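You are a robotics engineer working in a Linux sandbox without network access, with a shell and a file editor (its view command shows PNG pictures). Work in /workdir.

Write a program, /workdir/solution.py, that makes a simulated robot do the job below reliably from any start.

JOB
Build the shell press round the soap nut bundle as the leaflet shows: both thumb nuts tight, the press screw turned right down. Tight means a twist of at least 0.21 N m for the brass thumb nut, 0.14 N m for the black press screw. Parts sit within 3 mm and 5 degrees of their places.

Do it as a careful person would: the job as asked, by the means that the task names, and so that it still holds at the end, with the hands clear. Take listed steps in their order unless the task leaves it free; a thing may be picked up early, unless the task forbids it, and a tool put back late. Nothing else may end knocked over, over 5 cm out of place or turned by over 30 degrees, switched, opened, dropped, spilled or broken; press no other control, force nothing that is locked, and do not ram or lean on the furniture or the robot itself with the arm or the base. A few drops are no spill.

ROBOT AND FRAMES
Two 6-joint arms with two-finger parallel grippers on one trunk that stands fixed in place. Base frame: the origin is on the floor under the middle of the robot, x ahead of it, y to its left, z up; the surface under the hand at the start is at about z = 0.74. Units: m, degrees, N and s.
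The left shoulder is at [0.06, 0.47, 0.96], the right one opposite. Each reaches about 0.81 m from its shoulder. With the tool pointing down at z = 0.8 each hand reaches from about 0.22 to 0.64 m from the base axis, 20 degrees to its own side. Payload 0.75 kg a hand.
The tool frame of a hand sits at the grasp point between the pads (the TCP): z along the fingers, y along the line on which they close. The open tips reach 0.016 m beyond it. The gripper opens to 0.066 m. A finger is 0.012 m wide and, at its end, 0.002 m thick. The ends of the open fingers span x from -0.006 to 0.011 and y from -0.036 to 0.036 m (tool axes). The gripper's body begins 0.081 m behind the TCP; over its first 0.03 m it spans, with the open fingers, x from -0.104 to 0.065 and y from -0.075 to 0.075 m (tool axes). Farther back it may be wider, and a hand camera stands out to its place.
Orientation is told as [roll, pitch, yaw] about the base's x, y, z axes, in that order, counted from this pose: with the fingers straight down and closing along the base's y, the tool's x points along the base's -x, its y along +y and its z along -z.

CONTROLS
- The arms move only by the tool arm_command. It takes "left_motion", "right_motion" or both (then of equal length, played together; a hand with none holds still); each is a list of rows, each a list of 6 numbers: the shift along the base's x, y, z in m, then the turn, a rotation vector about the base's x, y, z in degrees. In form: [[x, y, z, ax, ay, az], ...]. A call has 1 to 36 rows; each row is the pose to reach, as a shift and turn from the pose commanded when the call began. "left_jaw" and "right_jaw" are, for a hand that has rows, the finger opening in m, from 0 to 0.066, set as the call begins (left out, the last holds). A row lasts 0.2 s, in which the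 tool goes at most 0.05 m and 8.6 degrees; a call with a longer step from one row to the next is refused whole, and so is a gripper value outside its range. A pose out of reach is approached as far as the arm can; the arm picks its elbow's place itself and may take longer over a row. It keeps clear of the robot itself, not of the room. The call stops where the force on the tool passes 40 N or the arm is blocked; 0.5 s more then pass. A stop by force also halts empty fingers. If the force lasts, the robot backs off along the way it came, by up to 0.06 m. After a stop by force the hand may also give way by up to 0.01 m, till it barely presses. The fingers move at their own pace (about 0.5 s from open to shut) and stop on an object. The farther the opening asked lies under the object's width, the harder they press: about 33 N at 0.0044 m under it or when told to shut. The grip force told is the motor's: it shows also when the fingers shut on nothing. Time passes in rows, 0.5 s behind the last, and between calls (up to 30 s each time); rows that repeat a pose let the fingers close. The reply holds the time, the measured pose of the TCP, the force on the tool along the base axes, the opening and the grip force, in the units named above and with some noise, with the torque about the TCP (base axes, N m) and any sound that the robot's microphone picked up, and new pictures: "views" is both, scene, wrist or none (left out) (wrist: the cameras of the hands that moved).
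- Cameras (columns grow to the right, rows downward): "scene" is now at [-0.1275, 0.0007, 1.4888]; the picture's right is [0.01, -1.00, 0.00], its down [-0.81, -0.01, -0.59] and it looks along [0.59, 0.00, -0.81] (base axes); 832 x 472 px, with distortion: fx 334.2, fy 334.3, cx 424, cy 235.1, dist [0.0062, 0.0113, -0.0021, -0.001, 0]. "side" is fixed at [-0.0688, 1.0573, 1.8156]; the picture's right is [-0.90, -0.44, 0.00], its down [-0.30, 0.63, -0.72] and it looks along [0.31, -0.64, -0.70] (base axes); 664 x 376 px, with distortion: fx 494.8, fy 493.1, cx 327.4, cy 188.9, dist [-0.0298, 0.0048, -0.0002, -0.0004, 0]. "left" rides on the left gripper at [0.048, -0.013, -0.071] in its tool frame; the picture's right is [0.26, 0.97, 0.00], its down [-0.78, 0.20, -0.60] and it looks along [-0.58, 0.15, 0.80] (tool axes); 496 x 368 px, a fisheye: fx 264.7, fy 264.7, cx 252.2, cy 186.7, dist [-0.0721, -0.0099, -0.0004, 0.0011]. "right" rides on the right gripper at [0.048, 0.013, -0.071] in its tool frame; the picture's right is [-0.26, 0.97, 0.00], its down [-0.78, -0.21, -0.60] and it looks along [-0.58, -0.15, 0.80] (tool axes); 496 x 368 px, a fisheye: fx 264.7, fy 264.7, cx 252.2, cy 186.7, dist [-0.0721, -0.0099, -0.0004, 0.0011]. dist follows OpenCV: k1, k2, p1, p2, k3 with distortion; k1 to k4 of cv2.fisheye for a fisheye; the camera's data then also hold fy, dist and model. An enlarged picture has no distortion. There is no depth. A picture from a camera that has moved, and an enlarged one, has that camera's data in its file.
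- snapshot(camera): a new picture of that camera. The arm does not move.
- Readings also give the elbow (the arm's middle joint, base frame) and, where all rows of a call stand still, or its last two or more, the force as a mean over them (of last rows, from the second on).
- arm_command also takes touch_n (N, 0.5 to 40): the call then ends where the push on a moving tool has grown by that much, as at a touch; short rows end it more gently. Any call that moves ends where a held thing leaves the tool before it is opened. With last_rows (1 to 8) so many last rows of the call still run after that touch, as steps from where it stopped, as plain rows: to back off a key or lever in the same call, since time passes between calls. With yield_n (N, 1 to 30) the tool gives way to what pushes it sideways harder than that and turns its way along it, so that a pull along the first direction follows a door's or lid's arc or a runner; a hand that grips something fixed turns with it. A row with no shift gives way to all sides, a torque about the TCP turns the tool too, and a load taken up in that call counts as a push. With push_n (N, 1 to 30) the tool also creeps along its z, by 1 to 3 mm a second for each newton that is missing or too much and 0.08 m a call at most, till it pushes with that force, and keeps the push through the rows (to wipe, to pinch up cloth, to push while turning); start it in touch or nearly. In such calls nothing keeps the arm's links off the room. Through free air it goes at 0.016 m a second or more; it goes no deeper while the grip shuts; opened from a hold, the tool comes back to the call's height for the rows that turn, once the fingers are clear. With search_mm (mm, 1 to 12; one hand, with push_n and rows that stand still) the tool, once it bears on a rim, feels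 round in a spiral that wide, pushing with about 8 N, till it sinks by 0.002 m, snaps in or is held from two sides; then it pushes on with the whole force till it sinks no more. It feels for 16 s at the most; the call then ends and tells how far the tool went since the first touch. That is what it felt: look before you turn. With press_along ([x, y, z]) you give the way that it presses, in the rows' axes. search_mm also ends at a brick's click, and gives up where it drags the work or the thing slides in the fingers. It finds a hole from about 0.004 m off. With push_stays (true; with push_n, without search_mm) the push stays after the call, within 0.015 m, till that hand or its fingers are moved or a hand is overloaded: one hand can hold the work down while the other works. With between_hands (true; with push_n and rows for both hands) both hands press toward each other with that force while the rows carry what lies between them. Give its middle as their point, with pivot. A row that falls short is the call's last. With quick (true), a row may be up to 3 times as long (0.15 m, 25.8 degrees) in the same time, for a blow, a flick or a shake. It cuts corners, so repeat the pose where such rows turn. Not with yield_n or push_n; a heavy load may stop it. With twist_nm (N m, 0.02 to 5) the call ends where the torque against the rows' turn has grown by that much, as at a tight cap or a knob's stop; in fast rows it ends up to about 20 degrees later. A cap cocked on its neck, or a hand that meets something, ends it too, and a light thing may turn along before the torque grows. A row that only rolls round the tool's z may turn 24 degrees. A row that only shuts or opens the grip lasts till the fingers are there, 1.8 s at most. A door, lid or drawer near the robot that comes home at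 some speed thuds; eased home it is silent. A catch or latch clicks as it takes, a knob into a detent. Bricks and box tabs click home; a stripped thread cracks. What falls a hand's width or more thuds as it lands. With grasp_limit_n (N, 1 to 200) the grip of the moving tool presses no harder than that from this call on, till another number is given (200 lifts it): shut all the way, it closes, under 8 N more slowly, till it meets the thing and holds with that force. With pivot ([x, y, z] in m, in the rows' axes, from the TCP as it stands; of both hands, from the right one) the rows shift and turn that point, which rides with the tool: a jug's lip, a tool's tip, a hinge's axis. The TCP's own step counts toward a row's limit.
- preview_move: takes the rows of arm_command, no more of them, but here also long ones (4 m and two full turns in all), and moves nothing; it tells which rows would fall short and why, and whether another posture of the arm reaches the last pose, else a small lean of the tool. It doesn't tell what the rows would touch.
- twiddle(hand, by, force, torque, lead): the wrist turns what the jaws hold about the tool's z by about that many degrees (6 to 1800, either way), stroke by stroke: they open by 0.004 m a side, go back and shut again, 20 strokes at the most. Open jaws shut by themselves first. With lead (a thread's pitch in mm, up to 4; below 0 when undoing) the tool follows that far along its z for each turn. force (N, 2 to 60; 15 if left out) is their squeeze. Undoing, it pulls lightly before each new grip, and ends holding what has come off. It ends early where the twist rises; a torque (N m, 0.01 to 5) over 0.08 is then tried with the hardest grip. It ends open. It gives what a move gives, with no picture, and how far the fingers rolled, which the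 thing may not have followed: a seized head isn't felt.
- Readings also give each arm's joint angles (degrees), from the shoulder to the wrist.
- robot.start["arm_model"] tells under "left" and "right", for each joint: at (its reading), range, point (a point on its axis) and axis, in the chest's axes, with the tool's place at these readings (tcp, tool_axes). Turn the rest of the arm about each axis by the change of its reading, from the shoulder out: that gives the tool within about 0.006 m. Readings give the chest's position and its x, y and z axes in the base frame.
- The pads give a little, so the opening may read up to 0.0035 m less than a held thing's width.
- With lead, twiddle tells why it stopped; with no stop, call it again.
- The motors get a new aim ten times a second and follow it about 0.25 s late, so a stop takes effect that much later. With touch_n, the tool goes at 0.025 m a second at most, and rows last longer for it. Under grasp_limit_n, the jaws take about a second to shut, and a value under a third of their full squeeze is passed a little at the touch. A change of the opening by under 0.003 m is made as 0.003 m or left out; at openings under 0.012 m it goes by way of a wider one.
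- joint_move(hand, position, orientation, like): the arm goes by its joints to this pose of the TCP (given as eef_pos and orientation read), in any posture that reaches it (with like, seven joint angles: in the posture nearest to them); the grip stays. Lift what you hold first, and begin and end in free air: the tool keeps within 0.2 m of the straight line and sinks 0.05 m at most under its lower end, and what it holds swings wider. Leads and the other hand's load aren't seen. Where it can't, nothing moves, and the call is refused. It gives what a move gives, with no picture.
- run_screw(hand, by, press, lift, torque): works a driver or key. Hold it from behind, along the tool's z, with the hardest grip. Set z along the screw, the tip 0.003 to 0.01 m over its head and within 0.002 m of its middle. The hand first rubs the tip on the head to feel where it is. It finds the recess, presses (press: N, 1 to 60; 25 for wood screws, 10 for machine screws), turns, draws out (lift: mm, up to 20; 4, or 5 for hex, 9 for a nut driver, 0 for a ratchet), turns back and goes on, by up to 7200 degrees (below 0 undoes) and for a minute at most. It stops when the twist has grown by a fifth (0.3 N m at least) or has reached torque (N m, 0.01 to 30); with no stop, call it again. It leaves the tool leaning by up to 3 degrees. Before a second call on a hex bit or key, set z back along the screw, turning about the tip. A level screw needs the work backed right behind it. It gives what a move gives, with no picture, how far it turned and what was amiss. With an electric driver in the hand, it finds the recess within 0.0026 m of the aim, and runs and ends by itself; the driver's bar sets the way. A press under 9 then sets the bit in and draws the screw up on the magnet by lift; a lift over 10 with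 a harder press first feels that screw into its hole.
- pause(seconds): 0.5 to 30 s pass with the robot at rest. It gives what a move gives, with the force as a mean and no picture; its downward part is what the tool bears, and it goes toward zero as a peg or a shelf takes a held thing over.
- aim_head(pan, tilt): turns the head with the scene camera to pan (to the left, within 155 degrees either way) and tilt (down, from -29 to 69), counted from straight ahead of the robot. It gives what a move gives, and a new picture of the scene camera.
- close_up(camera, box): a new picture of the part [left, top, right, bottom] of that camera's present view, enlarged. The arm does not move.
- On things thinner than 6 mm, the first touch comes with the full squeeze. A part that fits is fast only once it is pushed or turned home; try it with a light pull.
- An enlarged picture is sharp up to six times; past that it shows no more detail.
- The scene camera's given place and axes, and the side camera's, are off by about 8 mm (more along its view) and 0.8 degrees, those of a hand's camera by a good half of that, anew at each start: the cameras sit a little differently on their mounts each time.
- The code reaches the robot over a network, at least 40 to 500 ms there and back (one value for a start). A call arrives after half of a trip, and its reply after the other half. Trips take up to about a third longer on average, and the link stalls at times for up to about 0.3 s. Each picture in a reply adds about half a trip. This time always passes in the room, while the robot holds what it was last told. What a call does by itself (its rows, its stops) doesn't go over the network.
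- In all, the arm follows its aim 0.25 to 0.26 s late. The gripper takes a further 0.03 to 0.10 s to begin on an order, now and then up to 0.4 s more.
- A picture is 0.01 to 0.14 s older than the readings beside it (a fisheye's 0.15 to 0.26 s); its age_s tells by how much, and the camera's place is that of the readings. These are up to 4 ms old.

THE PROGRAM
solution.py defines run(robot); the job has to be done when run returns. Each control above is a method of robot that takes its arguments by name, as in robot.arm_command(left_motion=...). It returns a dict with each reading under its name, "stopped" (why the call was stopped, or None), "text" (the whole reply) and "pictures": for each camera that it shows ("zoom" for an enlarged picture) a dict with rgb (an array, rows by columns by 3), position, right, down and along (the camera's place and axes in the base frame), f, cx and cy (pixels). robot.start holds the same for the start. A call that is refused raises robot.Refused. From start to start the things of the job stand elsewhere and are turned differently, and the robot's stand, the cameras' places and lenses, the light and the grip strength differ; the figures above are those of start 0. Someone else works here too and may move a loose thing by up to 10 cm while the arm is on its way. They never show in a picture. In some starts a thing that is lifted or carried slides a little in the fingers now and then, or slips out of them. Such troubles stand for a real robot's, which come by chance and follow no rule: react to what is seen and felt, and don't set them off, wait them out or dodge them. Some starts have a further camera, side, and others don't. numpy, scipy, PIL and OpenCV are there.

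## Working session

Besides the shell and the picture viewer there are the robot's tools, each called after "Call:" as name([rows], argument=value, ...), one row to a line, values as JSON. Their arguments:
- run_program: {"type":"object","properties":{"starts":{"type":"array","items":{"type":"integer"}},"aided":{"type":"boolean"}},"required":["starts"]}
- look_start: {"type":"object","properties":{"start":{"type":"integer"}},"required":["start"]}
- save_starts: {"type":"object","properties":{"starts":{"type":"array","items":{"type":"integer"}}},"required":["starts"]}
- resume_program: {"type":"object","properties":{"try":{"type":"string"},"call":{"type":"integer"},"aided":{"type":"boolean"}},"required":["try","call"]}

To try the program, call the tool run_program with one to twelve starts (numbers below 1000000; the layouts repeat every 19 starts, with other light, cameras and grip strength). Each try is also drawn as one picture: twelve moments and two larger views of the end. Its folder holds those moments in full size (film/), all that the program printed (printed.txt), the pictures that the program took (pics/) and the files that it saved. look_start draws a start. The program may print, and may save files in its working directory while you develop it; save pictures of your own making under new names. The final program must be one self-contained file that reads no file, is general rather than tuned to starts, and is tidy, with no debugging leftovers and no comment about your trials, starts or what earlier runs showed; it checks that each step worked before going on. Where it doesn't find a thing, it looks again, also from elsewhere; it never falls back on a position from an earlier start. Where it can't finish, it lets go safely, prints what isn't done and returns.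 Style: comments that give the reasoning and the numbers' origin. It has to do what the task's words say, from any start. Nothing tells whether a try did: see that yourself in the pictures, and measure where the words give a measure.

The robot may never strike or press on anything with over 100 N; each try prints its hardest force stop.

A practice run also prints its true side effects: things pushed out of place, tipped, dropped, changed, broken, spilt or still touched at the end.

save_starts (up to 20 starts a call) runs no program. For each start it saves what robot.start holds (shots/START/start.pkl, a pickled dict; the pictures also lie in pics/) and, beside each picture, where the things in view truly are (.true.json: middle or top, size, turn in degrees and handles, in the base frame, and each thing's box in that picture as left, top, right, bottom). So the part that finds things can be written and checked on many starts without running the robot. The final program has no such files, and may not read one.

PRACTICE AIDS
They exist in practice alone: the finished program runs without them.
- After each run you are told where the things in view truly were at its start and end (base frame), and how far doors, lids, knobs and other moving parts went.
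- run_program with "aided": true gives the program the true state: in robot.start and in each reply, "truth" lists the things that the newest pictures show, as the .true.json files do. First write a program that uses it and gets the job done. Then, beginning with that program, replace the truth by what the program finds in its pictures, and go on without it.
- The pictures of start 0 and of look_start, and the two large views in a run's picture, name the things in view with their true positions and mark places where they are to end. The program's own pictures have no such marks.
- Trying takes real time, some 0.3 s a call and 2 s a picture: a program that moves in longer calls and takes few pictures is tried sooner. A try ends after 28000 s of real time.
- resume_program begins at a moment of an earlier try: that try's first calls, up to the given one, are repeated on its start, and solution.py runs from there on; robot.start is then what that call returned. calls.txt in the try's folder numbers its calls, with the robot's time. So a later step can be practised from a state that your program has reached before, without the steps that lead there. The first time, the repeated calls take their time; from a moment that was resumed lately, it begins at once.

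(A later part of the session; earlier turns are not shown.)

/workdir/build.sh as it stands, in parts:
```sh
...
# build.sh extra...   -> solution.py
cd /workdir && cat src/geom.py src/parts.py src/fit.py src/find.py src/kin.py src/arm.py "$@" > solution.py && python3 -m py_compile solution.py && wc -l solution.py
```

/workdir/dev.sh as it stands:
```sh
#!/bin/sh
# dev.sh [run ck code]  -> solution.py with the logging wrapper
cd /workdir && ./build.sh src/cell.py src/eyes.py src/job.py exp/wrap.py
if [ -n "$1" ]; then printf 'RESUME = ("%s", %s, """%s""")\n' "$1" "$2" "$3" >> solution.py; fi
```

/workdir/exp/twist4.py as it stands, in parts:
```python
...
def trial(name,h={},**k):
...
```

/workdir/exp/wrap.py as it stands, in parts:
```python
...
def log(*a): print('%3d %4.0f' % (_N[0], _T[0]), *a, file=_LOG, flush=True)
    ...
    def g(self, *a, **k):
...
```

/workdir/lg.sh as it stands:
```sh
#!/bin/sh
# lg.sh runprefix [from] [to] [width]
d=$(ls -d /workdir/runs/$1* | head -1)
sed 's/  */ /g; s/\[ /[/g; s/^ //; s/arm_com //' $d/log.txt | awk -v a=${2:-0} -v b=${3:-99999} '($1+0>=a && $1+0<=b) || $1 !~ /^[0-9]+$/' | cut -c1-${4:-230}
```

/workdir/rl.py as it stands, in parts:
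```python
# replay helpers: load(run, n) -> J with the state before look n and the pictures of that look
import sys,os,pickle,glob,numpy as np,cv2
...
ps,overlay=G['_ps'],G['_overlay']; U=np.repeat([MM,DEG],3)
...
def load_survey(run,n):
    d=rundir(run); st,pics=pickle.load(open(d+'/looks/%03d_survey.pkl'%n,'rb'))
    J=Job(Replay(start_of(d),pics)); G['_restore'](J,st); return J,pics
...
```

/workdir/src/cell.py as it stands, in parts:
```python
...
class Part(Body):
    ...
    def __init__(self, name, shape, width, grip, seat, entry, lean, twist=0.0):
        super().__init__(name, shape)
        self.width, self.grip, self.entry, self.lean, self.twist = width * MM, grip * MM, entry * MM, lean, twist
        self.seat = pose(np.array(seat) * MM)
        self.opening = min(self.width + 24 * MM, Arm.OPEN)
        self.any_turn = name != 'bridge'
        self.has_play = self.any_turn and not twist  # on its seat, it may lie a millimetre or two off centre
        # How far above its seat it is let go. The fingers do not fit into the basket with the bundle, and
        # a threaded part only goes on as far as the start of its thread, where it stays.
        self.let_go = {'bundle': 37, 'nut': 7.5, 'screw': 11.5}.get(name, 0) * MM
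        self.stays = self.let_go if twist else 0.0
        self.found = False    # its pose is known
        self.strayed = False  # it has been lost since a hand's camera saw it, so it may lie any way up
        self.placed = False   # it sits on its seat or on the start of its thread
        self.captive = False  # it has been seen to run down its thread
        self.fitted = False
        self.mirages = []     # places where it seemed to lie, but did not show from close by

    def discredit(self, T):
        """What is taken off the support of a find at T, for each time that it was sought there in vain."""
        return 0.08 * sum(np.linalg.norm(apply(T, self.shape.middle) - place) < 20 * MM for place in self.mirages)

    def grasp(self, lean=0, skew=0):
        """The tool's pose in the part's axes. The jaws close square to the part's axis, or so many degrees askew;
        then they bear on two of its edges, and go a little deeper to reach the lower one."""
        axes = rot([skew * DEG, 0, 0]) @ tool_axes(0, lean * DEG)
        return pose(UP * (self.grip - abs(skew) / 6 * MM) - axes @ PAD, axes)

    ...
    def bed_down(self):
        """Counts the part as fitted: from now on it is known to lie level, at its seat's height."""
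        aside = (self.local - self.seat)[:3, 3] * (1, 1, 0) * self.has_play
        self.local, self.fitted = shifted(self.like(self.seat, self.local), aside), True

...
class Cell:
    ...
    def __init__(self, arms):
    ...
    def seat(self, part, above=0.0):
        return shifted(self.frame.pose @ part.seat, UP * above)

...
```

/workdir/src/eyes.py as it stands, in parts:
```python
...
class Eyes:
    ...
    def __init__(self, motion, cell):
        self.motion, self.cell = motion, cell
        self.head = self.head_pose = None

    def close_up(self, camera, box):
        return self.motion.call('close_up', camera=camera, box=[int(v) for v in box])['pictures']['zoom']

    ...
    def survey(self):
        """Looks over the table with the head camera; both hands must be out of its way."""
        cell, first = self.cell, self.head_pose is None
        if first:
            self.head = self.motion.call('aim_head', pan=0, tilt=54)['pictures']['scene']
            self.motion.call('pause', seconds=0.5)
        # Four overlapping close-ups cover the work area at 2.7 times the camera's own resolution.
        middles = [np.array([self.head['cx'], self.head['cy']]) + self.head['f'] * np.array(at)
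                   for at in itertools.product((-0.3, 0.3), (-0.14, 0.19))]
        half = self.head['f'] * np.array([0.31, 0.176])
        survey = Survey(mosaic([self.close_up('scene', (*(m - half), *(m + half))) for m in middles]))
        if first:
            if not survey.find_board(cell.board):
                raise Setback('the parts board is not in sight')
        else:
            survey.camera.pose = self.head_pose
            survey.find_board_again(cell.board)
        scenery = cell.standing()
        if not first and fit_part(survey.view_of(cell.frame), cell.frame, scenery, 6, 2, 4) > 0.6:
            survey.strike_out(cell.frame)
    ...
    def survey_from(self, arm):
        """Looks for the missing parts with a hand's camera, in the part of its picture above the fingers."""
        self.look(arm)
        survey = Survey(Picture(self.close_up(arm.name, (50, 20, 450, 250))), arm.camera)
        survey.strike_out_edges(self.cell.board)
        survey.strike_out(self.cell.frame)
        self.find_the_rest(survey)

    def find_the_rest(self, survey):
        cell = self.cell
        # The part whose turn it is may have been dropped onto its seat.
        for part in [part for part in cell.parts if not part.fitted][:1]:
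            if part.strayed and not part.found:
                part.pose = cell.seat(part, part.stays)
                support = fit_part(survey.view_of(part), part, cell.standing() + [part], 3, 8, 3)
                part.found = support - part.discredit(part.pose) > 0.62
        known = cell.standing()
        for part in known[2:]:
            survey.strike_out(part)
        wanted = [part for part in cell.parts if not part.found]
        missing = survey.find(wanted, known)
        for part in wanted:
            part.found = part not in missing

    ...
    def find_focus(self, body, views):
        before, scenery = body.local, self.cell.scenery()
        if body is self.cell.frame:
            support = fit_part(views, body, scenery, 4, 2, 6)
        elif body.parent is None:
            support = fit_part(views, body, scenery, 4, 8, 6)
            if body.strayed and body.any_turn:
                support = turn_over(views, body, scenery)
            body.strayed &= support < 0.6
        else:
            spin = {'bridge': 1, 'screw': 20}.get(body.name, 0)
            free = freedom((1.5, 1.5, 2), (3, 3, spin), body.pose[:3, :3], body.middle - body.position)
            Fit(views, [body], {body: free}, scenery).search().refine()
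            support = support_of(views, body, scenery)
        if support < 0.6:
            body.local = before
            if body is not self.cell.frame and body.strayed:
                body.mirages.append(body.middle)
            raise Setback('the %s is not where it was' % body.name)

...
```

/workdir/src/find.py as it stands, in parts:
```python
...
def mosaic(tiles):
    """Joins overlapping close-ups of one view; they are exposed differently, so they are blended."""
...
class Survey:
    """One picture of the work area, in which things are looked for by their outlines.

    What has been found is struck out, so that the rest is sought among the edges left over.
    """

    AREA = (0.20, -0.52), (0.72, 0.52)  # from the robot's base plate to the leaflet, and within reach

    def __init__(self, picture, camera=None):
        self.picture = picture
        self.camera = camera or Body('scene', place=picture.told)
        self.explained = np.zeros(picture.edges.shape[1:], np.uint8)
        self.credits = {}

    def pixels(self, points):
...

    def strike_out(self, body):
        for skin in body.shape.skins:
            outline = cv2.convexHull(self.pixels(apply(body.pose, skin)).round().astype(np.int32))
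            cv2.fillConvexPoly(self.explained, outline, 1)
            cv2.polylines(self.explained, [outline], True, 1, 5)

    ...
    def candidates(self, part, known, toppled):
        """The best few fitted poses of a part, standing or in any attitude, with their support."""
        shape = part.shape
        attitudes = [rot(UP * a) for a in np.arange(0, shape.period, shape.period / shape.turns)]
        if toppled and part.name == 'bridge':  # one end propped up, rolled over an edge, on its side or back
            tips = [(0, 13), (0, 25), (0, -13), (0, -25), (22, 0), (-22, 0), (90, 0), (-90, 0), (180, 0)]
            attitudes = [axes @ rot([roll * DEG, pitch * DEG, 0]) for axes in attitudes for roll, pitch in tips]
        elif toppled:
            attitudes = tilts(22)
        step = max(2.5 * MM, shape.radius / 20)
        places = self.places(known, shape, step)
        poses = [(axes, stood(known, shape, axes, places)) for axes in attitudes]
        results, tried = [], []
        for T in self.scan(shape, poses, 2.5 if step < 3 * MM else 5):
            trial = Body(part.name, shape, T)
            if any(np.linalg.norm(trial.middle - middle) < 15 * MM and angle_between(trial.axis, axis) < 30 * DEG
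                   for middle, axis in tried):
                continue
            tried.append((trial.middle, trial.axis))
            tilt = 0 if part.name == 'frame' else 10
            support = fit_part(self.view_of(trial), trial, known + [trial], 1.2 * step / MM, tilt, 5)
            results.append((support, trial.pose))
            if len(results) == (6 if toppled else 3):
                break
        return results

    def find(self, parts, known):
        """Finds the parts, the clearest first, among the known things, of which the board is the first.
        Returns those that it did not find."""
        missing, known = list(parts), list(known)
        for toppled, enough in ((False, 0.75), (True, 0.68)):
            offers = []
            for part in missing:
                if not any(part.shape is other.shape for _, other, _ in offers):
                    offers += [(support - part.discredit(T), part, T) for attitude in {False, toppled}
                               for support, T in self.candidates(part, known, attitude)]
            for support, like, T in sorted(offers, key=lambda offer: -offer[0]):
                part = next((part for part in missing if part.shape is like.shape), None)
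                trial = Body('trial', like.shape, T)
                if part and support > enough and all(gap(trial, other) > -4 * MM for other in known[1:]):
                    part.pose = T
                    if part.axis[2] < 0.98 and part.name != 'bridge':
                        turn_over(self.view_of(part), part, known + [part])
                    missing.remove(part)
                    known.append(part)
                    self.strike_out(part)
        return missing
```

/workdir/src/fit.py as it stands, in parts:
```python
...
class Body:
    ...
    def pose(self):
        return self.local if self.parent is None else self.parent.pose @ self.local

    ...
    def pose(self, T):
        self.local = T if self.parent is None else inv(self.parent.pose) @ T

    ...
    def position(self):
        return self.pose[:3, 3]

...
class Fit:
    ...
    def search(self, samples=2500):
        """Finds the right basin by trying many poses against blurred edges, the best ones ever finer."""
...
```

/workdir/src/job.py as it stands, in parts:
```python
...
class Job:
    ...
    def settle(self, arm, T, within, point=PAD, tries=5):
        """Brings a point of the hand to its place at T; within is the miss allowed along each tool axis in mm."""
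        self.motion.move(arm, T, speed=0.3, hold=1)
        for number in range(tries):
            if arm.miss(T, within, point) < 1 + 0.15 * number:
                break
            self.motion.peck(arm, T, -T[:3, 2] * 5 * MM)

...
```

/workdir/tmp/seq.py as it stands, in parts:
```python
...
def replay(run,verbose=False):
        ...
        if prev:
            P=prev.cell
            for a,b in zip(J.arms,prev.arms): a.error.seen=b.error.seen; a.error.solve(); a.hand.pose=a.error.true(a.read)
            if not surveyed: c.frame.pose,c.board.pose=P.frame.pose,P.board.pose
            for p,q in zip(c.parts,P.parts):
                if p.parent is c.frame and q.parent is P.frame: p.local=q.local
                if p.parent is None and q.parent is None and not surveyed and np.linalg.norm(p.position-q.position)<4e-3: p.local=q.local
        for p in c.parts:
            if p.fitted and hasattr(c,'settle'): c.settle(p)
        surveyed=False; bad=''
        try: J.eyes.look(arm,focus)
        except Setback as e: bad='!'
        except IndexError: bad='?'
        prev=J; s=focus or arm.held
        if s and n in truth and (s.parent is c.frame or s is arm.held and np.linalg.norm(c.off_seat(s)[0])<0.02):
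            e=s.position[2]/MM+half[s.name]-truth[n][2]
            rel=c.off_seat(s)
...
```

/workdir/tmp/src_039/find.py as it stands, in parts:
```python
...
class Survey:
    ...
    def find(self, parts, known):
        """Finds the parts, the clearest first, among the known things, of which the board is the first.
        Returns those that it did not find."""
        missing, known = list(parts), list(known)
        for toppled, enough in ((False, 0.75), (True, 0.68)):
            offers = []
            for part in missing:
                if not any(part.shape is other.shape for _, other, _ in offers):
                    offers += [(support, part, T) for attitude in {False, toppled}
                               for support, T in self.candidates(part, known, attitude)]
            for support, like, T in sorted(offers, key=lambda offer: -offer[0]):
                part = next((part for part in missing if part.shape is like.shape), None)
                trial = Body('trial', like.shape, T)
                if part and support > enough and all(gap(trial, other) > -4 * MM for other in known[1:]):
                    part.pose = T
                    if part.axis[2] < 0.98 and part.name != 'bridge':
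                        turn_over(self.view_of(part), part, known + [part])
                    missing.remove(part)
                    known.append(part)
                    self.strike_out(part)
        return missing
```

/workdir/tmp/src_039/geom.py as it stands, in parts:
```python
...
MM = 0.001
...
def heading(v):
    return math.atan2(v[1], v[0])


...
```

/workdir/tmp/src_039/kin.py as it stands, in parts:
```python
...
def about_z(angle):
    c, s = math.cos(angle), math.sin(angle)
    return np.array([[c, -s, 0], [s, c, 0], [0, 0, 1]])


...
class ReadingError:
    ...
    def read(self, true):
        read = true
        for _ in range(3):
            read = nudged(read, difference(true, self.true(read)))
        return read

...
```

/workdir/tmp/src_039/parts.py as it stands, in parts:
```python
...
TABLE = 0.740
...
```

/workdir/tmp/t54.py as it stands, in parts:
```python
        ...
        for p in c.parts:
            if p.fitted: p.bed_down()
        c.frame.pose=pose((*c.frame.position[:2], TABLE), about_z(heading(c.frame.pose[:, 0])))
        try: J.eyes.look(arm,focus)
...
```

```bash
cd /workdir && ./lg.sh 039_start33 405 460 170 | cut -c1-170
```

```text
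405 687 l [259.6 29.9 907.9] o44.2 F[-2 3 -1] w[1 75 159] 
407 687 LOOK l d[0.1 0. 0.6 -0.1 -0.1 -0.7] sup 0.88/244 | nut sup 0.98/92 d[-0.2 0.1 -1.2 0.7 0.6 0.3] [260.9 26.6 884.7] t0.7 seat[-0.4 0.2 3.1] t0.7 TRUE[258 23 889] y
408 689 l [260. 28.6 905.4] o44.2 F[-3 7 -1] w[0 75 160] 
408 689 settled [-1. 0.8 1.3] rot [0.3 0.2 -0.2]
409 691 l [261. 28.8 905.3] o27.1 F[-2 4 1] w[0 75 160] tw0.04 g16 
410 696 l [259.2 25.6 905. ] o27.1 F[0 -1 0] w[1 74 -104] tw-0.04 g17 stopped in row 19 (left hand): the torque grew by the amount asked; the com
411 696 l [259.2 25.5 905. ] o27.1 F[0 0 1] w[1 74 -104] tw-0.03 g17 
412 700 l [260. 26.3 903.6] o44.2 F[2 -4 1] w[2 77 159] 
414 700 LOOK l d[0.3 -0.5 0.5 0. 0. -1. ] sup 0.92/235 | nut sup 0.95/93 d[0.2 -0.2 -0.7 -0.1 -0.4 0.1] [261. 26.4 884. ] t0.3 seat[-0.6 -0.1 2.4] t0.3 TRUE[258 23 888] y
415 702 l [261.9 27.1 903.4] o44.2 F[0 -2 0] w[1 77 159] 
416 704 l [261.6 28.4 902.9] o44.2 F[2 -4 1] w[0 76 160] 
417 706 l [260.7 27.6 905.4] o44.2 F[2 -2 0] w[0 76 160] 
417 706 settled [-0.3 0.4 0.6] rot [0.4 0.5 0.1]
418 708 l [261.2 27.7 905.3] o27.1 F[3 -4 4] w[0 76 160] tw-0.02 g17 
419 709 l [261.6 29.2 905.2] o27.1 F[1 -1 6] w[0 76 150] tw-0.04 g17 stopped in row 3 (left hand): the torque grew by the amount asked; the comm
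420 710 l [261.5 29.3 905.2] o27.1 F[0 2 3] w[0 76 150] tw-0.13 g17 
420 710 == tighten left nut
421 712 l [261.8 28.6 905.4] o43.2 F[0 -1 0] w[0 76 151] 
423 712 LOOK l d[1.2 0.1 -0.3 0.2 0.2 1.6] sup 0.93/232 | nut sup 0.97/93 d[1.3 0.4 -0.3 1.4 0.1 -1.7] [262.4 26.8 883.7] t1.3 seat[-0.4 -0.1 2.1] t1.3 TRUE[258 23 888] y
424 714 l [262.8 28.7 904.8] o27.1 F[-1 3 0] w[0 76 151] tw-0.00 g21 
425 724 l [264.6 29. 904.8] o26.9 F[0 0 0] w[0 76 124] tw0.18 g21 
426 725 l [264.7 29. 904.8] o26.9 F[-1 2 0] w[1 76 124] tw-0.10 g21 
427 727 l [264.7 27.8 904.7] o43.9 F[1 -1 0] w[1 75 124] 
429 727 LOOK l d[-0.5 -0. -0. -0.2 0.3 0.9] sup 0.92/269 | nut sup 0.94/92 d[-0.5 -0.1 -0.6 0.2 1.2 -0. ] [261.9 26.8 883.1] t2.2 seat[-0.2 0.1 1.5] t2.2 TRUE[258 23 888]
430 729 l [263.7 28.1 904.6] o26.9 F[-1 4 0] w[1 76 124] tw-0.00 g21 
431 737 l [266.8 29.1 904.9] o26.9 F[0 2 1] w[1 76 98] tw0.20 g21 
432 739 l [266.9 29.1 904.9] o26.9 F[-2 4 0] w[2 77 98] tw-0.10 g21 
433 741 l [266.9 29.1 904.9] o43.9 F[-1 2 -1] w[2 77 98] 
435 741 LOOK l d[-0.1 -0.5 0.6 0.2 0. 0.1] sup 0.87/519 | nut sup 0.98/92 d[0.1 -0.7 0.4 -1.5 -0.3 -0.5] [262. 26.1 883.6] t1.3 seat[-0.8 0.1 2. ] t1.3 TRUE[258 23 888] y
436 743 l [264.3 24.9 904.5] o43.9 F[2 -5 0] w[1 76 100] 
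436 743 settled [0. -2.1 1. ] rot [0. 1.4 0.6]
437 745 l [263.3 26.3 904.2] o26.9 F[0 1 0] w[1 76 100] tw-0.01 g21 
438 746 l [253.7 27.3 905.2] o23.3 F[-5 8 0] w[1 78 52] tw-0.00 g19 
439 748 l [246.5 28.6 908.9] o0.0 F[-1 3 -1] w[2 80 53] stopped in row 4 (left hand): the held thing left the tool; the commanded p
439 748 !! SETBACK in send : a move ended early: stopped in row 4 (left hand): the held thing left the tool; the commanded pose is now the measured one
439 748 == recover
440 749 l [246.5 28.5 909. ] o0.0 F[-2 3 0] w[2 80 53] 
441 751 l [246.4 28.6 909.1] o16.1 F[-2 3 -1] w[2 80 53] 
442 753 l [250.8 24.4 959. ] o16.1 F[0 -3 -3] w[2 90 53] 
443 754 joint_m l [250.4 24.8 956.4] o16.1 F[1 -1 1] w[2 90 53] 
444 759 l [249.6 499.8 1050.5] o16.1 F[4 0 2] w[0 92 -8] 
448 759 SURVEY fra[267.4 -39.5 739.7] t0.0 y94.1 | nut[262.7 25.5 883.1] t1.3 | nut[587.6 -149.4 747.9] t0.0 | scr[614. -222.8 748. ] t0.0 y28.8
448 759 TRUTH fra[263 -42 815] y-86 t0 | nut[258 23 888] y-150 t0 | nut[583 -151 755] y-37 t0 | scr[611 -225 773] y-91 t0
448 759 == fit nut
448 759 == screw_on nut
448 759 == hover nut
449 765 l [263. 27.5 926.8] o43.9 F[0 -1 2] w[-1 79 0] 
450 766 l [263. 27.6 926.6] o43.9 F[1 -1 2] w[-1 79 0] 
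451 769 l [262.6 29.8 924.6] o43.9 F[-1 3 1] w[-1 79 160] 
453 769 LOOK l d[-0.3 -0.6 -0.5 -0.1 0. -1.5] sup 0.85/245 | nut sup 0.99/93 d[-1.3 -0.3 0.3 -0.9 -0.6 2. ] [261.4 25.2 883.3] t1.2 seat[-0.8 0.4 2.2] t1.2 TRUE[258 23 88
454 771 l [261.7 26.3 904.8] o43.9 F[1 0 2] w[0 76 159] 
454 771 settled [-0.1 -0.3 0.5] rot [0.3 0.2 0.4]
455 773 l [261.4 26.3 903.7] o26.9 F[1 -2 5] w[-1 75 159] tw0.00 g16 
456 774 l [261.4 26.4 903.5] o26.9 F[-1 2 -2] w[-1 75 157] tw-0.15 g16 stopped in row 2 (left hand): the torque grew by the amount asked; the comm
457 775 l [261.4 26.4 903.5] o26.9 F[0 2 -1] w[-1 75 157] tw-0.08 g16 
457 775 == tighten left nut
458 776 l [261.4 26.3 903.5] o43.9 F[-1 2 -1] w[-1 75 157] 
460 776 LOOK l d[0.5 -0.3 0.2 0.3 0.1 2.3] sup 0.87/258 | nut sup 0.98/93 d[0.3 0.5 -0.3 0.7 -0. -0.1] [261.7 25.7 883. ] t0.8 seat[-0.4 0. 1.9] t0.8 TRUE[258 23 888] y-1
```

```bash
cd /workdir && cat > tight.py <<'EOF'
# per nut/screw: yaw past the catch yaw after each step of tighten (aided logs), twists and grip
import sys,re,glob
for d in sorted(glob.glob('/workdir/runs/%s*'%sys.argv[1])):
    cur=None; outs=[]; intight=False
    for l in open(d+'/log.txt'):
        m=re.search(r'== check_placed \w+ (nut|screw)',l)
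        if m: cur=dict(name=m.group(1),y0=None,s=[]); outs.append(cur); intight=False
        if not cur: continue
        if '== tighten' in l: intight=True; cur['s'].append('T')
        if '== pick' in l: intight=False
        m=re.search(r'LOOK.*seat.*TRUE\[.*?\] y(-?\d+)',l)
        if m:
            y=int(m.group(1))
            if cur['y0'] is None: cur['y0']=y
            elif intight: cur['s'].append('[%d]'%((cur['y0']-y+180)%360-180))
        m=re.search(r'tw(-?[\d.]+) g(\d+)(.*)',l)
        if m and intight and (float(m.group(1))>0.08 or 'torque' in m.group(3)): cur['s'].append('%s%s'%(m.group(1)[1:],'S' if 'torque' in m.group(3) else '')); cur['g']=m.group(2)
        if 'SETBACK' in l and intight: cur['s'].append('!!')
    for c in outs:
        if c['s']: print(d[-7:],c['name'],'g'+c.get('g',''),' '.join(c['s']))
EOF
python3 tight.py 039
```

```text
start28 nut g33 T [10] .32 [25] 0.03S [25] 0.06S [25]
start28 nut g32 T [0] 0.08S [10] .29 [14] 0.03S [14]
start28 screw g33 T [-19] 0.02S [-7] 0.07S [-6]
start30 nut g29 T [17] .25 [22] .22 [23] .24 [23] .20 .20 .21 [24] .23 .15 .19 [26] .22 .15 .19 [27] .25 .15 .20 [28] !! [28] 0.13S T [28] .20 [28] .19 [29] .14 [29] .20 .24 .23 [31] .16 .20 .26 [31] .22 .13 .22 [32] .17 .22 .33 [33]
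start30 nut g29 T [-4] .27 [7] .25 [8] .18 [8] .09 .22 .20 [9] .16 .23 .23 [11] .19 .12 .20 [12] .21 .15 .23 [13]
start30 screw g29 T [-16] .03S [-7] .03S [-6]
start31 nut g23 T [15] .16 [21] .19 [22] .14 [24] .24 .16 .16 [25] .19 .19 .14 [27] .23 .19 .13 [28] .12 .21 .28 .22 [29]
start31 nut g23 T [12] .26 [20] .23 [21] .13 [22] .21 .18 .18 [23] .24 .12 .20 [24] .19 .10 .20 [25] .18 .10 .21 [26]
start31 screw g23 T [1] .03S [8] 0.01S [9]
start32 nut g31 T [17] 0.01S [26] 0.10S [27] !! [27] 0.13S T [27] .21 [28] .01S [29] .30 [29] .38 [30] .24 .20 .29 [31] .24 .22 .26 [32] .20 .21 .21 [34] .16 .23 .20 [34]
start32 nut g32 T [18] .26 [25] 0.05S [26] .27 [27] .20 [28] .20 .28 .22 [29] .13 .22 .23 [30] .20 .21 .22 [32] .20 .20 .22 [33]
start32 screw g32 T [-18] .01S [-11] .02S [-8]
start33 nut g21 T [-5] .18 [5] .20 [5] !! [9] 0.15S T [9] .15 [10] .11 [10] .11 [10] .18 .09 .14 [11] .17 .16 .30 [11] .21 .09 .14 [12] .21 .20 .25 [13]
start33 nut g21 T [1] .23 [4] .24 [5] .17 [6] .18 .11 .19 [8] .25 .13 .17 [9] .18 .11 .20 [10] .21 .12 .15 [11]
start33 screw g21 T [-1] 0.04S [6] 0.12S [7]
start34 nut g33 T [-2] 0.00S [6] 0.20S [6]
start34 nut g33 T [4] 0.19S [10] 0.07S [10]
start34 screw g33 T [-15] 0.01S [-7] 0.02S [-6]
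start35 nut g26 T [-1] .30 [7] .22 [8] .21 [10] .15 .14 .20 [10] .15 .17 .27 [11] .17 .18 .20 [12] .17 .14 .20 [13]
start35 nut g26 T [0] .31 [7] .30 [8] .21 [8] .16 .20 .24 [10] .18 .17 .21 [11] .19 .14 .23 [12] .21 .16 .20 [13]
start35 screw g26 T [-17] 0.12S [-8] 0.09S [-7]
start36 nut g34 T [20] .27 [25] 0.11S [25] .20 [27] .20 [26] .28 .27 .15 [28] .25 .32 .16 [30] .20 .30 .26 [32] .24 .27 .37 [33]
start36 nut g33 T [-3] .19 [8] .15 [9] [14] .28 .21 .29 [16] .26 .25 .28 [18] .22 .19 .26 [19] .19 .21 .24 [20]
start36 screw g32 T [-15] .04S [-9] 0.02S [-8]
```

```bash
cd /workdir && python3 - <<'EOF'
s=open('tmp/seq.py').read()
s=s.replace("            if p.fitted and hasattr(c,'settle'): c.settle(p)","            if p.fitted: p.bed_down()\n        c.frame.pose=pose((*c.frame.position[:2], TABLE), about_z(heading(c.frame.pose[:, 0])))")
open('tmp/seq.py','w').write(s)
EOF
cat > tmp/t41.py <<'EOF'
# replay logged surveys with the present sources: args run:n
from rl import *
import time
for a in sys.argv[1:]:
    run,n=a.split(':'); n=int(n); J,pics=load_survey(run,n); c=J.cell
    if J.eyes.head_pose is None:
        J.motion.robot.aim_head=lambda **k: {'pictures':{'scene':J.motion.robot.start['pictures']['scene']}}; J.motion.robot.pause=lambda **k:{}
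    t=time.time(); J.eyes.survey()
    print(run,n,'%.0fs'%(time.time()-t),' | '.join(b.name[:3]+(ps(b) if getattr(b,'found',1) else ' MISSING') for b in [c.frame]+c.parts if not getattr(b,'fitted',0)).replace('  ',' '))
EOF
export OMP_NUM_THREADS=1; export PYTHONPATH=/workdir:$PYTHONPATH; (python3 tmp/seq.py new 039_start32 039_start30 > tmp/o1.txt 2>&1 & python3 tmp/t41.py 039_start26:{11,357} 039_start37:{11,347} 039_start31:{11,279} 039_start20:11 039_start19:11 > tmp/o2.txt 2>&1; wait); cat tmp/o1.txt tmp/o2.txt
```

```text
32 CUl-0.1 CUl-0.1 cul+0.0 SIl+0.3 SIl+0.3 sil+0.1 BAl+1.1 BAl+0.9 bal-2.2 BUl+0.2 BUl+0.5 bul+0.2 RAl+1.5 RAl+0.3 ral-0.1 BRr-0.3 BRr-0.3 brr-0.5 NUr+0.7 NUr+0.0 nur+0.1 nul-0.2 nul+0.4 nul+0.1 nul+0.3 nul+0.1 nul+0.2 nul-0.2 nul-0.6 nul-0.4 nul-1.1 nul-0.2 nul-0.3 nul-0.4 nul+0.1 nul-0.2 nul-0.1 nul-0.2 nul-0.0 nul-0.4 nul-0.2 NUr-0.7 NUr+0.2 nur+0.8 nur-0.0 nur+0.1 nur-0.1 nur-0.3 nur-0.4 nur-0.5 nur-0.6 nur+0.2 nur+0.3 nur+0.3 nur+0.2 nur+0.4 nur+0.2 nur+0.3 nur+0.2 nur-1.3 SCr+0.9 SCr+1.6 scr+0.7 scr+1.9 scr+0.9 scr+1.2 scr+0.9 scr+1.4 scr+0.6 scr+1.3 scr+0.8 scr+0.9 scr+1.3
30 CUl+0.5 CUl+0.7 cul+0.1 SIl+0.6 SIl+0.9 sil-0.1 BAl+0.8 BAl+0.5 bal+0.5 BUl+0.4 BUl+0.4 bul+0.6 RAl-0.0 RAl+0.5 ral+0.5 BRr-0.9 BRr-1.4 brr-0.6 NUr-0.1 NUr-0.0 nur+0.1 nul+0.3 nul+0.2 nul+0.1 nul+0.1 nul+0.1 nul-0.1 nul-0.6 nul-0.1 nul-0.2 nul-0.2 nul+0.0 nul-0.2 nul-0.1 nul-0.3 nul-0.5 nul-0.6 nul-0.3 nul-0.5 nul-0.4 nul-0.1 nul-0.4 nul-0.4 nul-0.3 nul-0.7 NUr-0.3 NUr-0.2 nur-0.1 nur+0.2 nur+0.1 nur-0.1 nur-0.1 nur-0.4 nur-0.4 nur-0.4 nur-0.0 nur-0.2 nur-0.2 nur-0.2 nur-0.3 nur-0.3 nur-0.2 nur-1.4 SCr+0.8 SCr+0.8 scr+1.9 SCr+1.4 SCr+1.3 scr+1.6 scr+2.0 scr+0.5 scr+1.0 scr+0.4 scr+1.2 scr+0.4 scr+1.0 scr+1.0 scr+1.1 scr+1.3
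Traceback (most recent call last):
  File "/workdir/tmp/t41.py", line 8, in <module>
    t=time.time(); J.eyes.survey()
                   ~~~~~~~~~~~~~^^
  File "eyes", line 48, in survey
  File "find", line 237, in find
AttributeError: 'Body' object has no attribute 'discredit'
```

```bash
cd /workdir && python3 - <<'EOF'
def sub(path, old, new, count=1):
    s=open(path).read(); assert s.count(old)>=1, (path, old); open(path,'w').write(s.replace(old,new,count))
s=open('src/cell.py').read()
a=s.index("        self.mirages = []"); b=s.index("    def grasp(")
open('src/cell.py','w').write(s[:a]+"\n"+s[b:])
sub('src/find.py','''    What has been found is struck out, so that the rest is sought among the edges left over.
    """
''','''    What has been found is struck out, so that the rest is sought among the edges left over.
    Mirages are places where something once seemed to lie, but did not show from close by.
    """
''')
sub('src/find.py','''    def __init__(self, picture, camera=None):
        self.picture = picture
''','''    def __init__(self, picture, mirages, camera=None):
        self.picture, self.mirages = picture, mirages
''')
sub('src/find.py','''    def strike_out(self, body):
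''','''    def discredit(self, body):
        """What is taken off the support of a find, for each time that something was sought there in vain."""
        return 0.08 * sum(np.linalg.norm(body.middle - place) < 20 * MM for place in self.mirages)

    def strike_out(self, body):
''')
sub('src/find.py','support - part.discredit(T), part, T','support, part, T')
sub('src/find.py','results.append((support, trial.pose))','results.append((support - self.discredit(trial), trial.pose))')
sub('src/eyes.py','support - part.discredit(part.pose) > 0.62','support - survey.discredit(part) > 0.62')
sub('src/eyes.py','body.mirages.append(body.middle)','self.mirages.append(body.middle)')
sub('src/eyes.py','''        self.head = self.head_pose = None
''','''        self.head = self.head_pose = None
        self.mirages = []
''')
sub('src/eyes.py','''        survey = Survey(mosaic([self.close_up('scene', (*(m - half), *(m + half))) for m in middles]))
''','''        tiles = [self.close_up('scene', (*(middle - half), *(middle + half))) for middle in middles]
        survey = Survey(mosaic(tiles), self.mirages)
''')
sub('src/eyes.py','(50, 20, 450, 250))), arm.camera)','(50, 20, 450, 250))), self.mirages, arm.camera)')
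EOF
export OMP_NUM_THREADS=1; export PYTHONPATH=/workdir:$PYTHONPATH; (python3 tmp/t41.py 039_start31:{11,279} 039_start20:11 039_start19:11 > tmp/o1.txt 2>&1 & python3 tmp/t41.py 039_start26:{11,357} 039_start37:{11,347}  > tmp/o2.txt 2>&1; wait); cat tmp/o1.txt tmp/o2.txt
```

```text
039_start31 11 40s fra[ 504.83 -120.52 746.15] t0.0 y4.5 | cup[635.41 129.09 747.59] t0.0 | sie[591.73 215.76 747.72] t0.0 | bas[ 645.47 -148.94 748.03] t5.9 | bun[492.88 81.6 747.71] t0.0 | ram[394.61 164.45 741.95] t23.6 | bri[ 451.68 -379.62 740.86] t5.9 y119.4 | nut[ 596.9 -339.91 747.83] t0.0 | nut[ 550.39 -235.96 747.95] t0.0 | scr[ 613.8 -271.97 748.03] t0.0 y29.6
039_start31 279 2s fra[264.42 -42.76 740.53] t0.0 y-87.3 | bun[265.54 -42.21 804.72] t0.5 | ram[390.85 164.52 745.23] t23.3 | bri[ 447.65 -377.46 743.99] t5.8 y119.8 | nut[ 595.35 -339.27 747.85] t0.0 | nut[ 549.16 -235.32 747.8 ] t0.0 | scr[ 612.59 -271.49 747.81] t0.0 y29.0
039_start20 11 14s fra[533.22 69.55 745.11] t0.0 y163.4 | cup[649.54 191.25 747.2 ] t0.0 | sie[569.25 319.08 747.6 ] t0.0 | bas[522.37 182.44 747.74] t0.0 | bun[507.97 253.25 747.8 ] t0.0 | ram[438.49 194.43 747.91] t0.0 | bri[ 418.02 -139.38 753.15] t27.2 y72.8 | nut[ 573.47 -244.71 747.99] t0.0 | nut[ 531.85 -113.17 747.96] t0.0 | scr[ 609.99 -170.98 748.02] t0.0 y27.6
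039_start19 11 23s fra[510.31 -39.18 746.12] t0.0 y100.7 | cup[598.76 111.88 747.81] t0.0 | sie[603.56 261.46 748.32] t0.0 | bas[508.67 116.45 747.95] t0.0 | bun[531.7 267.74 746.44] t35.8 | ram[502.62 189.35 747.96] t0.0 | bri[ 441.28 -293.15 749.48] t8.7 y74.7 | nut[ 514.39 -296.44 747.78] t0.0 | nut[ 543.45 -182.86 747.96] t0.0 | scr[ 589.35 -238.4  747.96] t0.0 y26.7
039_start26 11 15s fra[517.73 -13.66 745.72] t0.0 y153.5 | cup[629.81 148.7 747.49] t0.0 | sie[641.07 286.77 747.62] t0.0 | bas[522.02 218.28 747.76] t0.0 | bun[562.61 313.41 739.74] t19.9 | ram[418.71 226.62 748.01] t0.0 | bri[ 451.41 -198.48 749.87] t3.7 y86.3 | nut[ 525.88 -158.02 747.98] t0.0 | nut[ 547.96 -243.61 747.97] t0.0 | scr[ 609.9 -200.09 748. ] t0.0 y28.2
039_start26 357 1s fra[267.73 -37.4 738.24] t0.0 y93.4 | nut[262.85 28.57 886.02] t0.7 | nut[ 544.98 -242.82 747.87] t0.0 | scr[ 606.82 -199.39 747.95] t0.0 y28.5
039_start37 11 20s fra[534.79 -20.46 748.55] t0.0 y85.4 | cup[ 626.88 -106.55 747.79] t0.0 | sie[588.61 213.41 747.9 ] t0.0 | bas[620.09 105.18 747.95] t0.0 | bun[482.31 139.79 747.95] t0.0 | ram[421.65 162.89 747.94] t0.0 | bri[ 351.75 -226.88 743.13] t7.6 y119.6 | nut[ 502.12 -178.84 747.95] t0.0 | nut[ 508.64 -320.8  746.65] t52.3 | scr[ 565.13 -231.13 748.08] t0.0 y28.0
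039_start37 347 6s fra[260.82 -41.05 741.47] t0.0 y88.5 | nut[261.65 25.15 889.34] t1.4 | nut[ 508.3 -321.12 746.38] t50.9 | scr[ 564.32 -231.19 748.15] t0.0 y28.2
```

```bash
cd /workdir && ./dev.sh && python3 -m pyflakes solution.py 2>/dev/null | head; python3 -c "import ast;ast.parse(open('solution.py').read())"; rm -rf tmp/src_040; cp -r src tmp/src_040
```

```text
2396 solution.py
```

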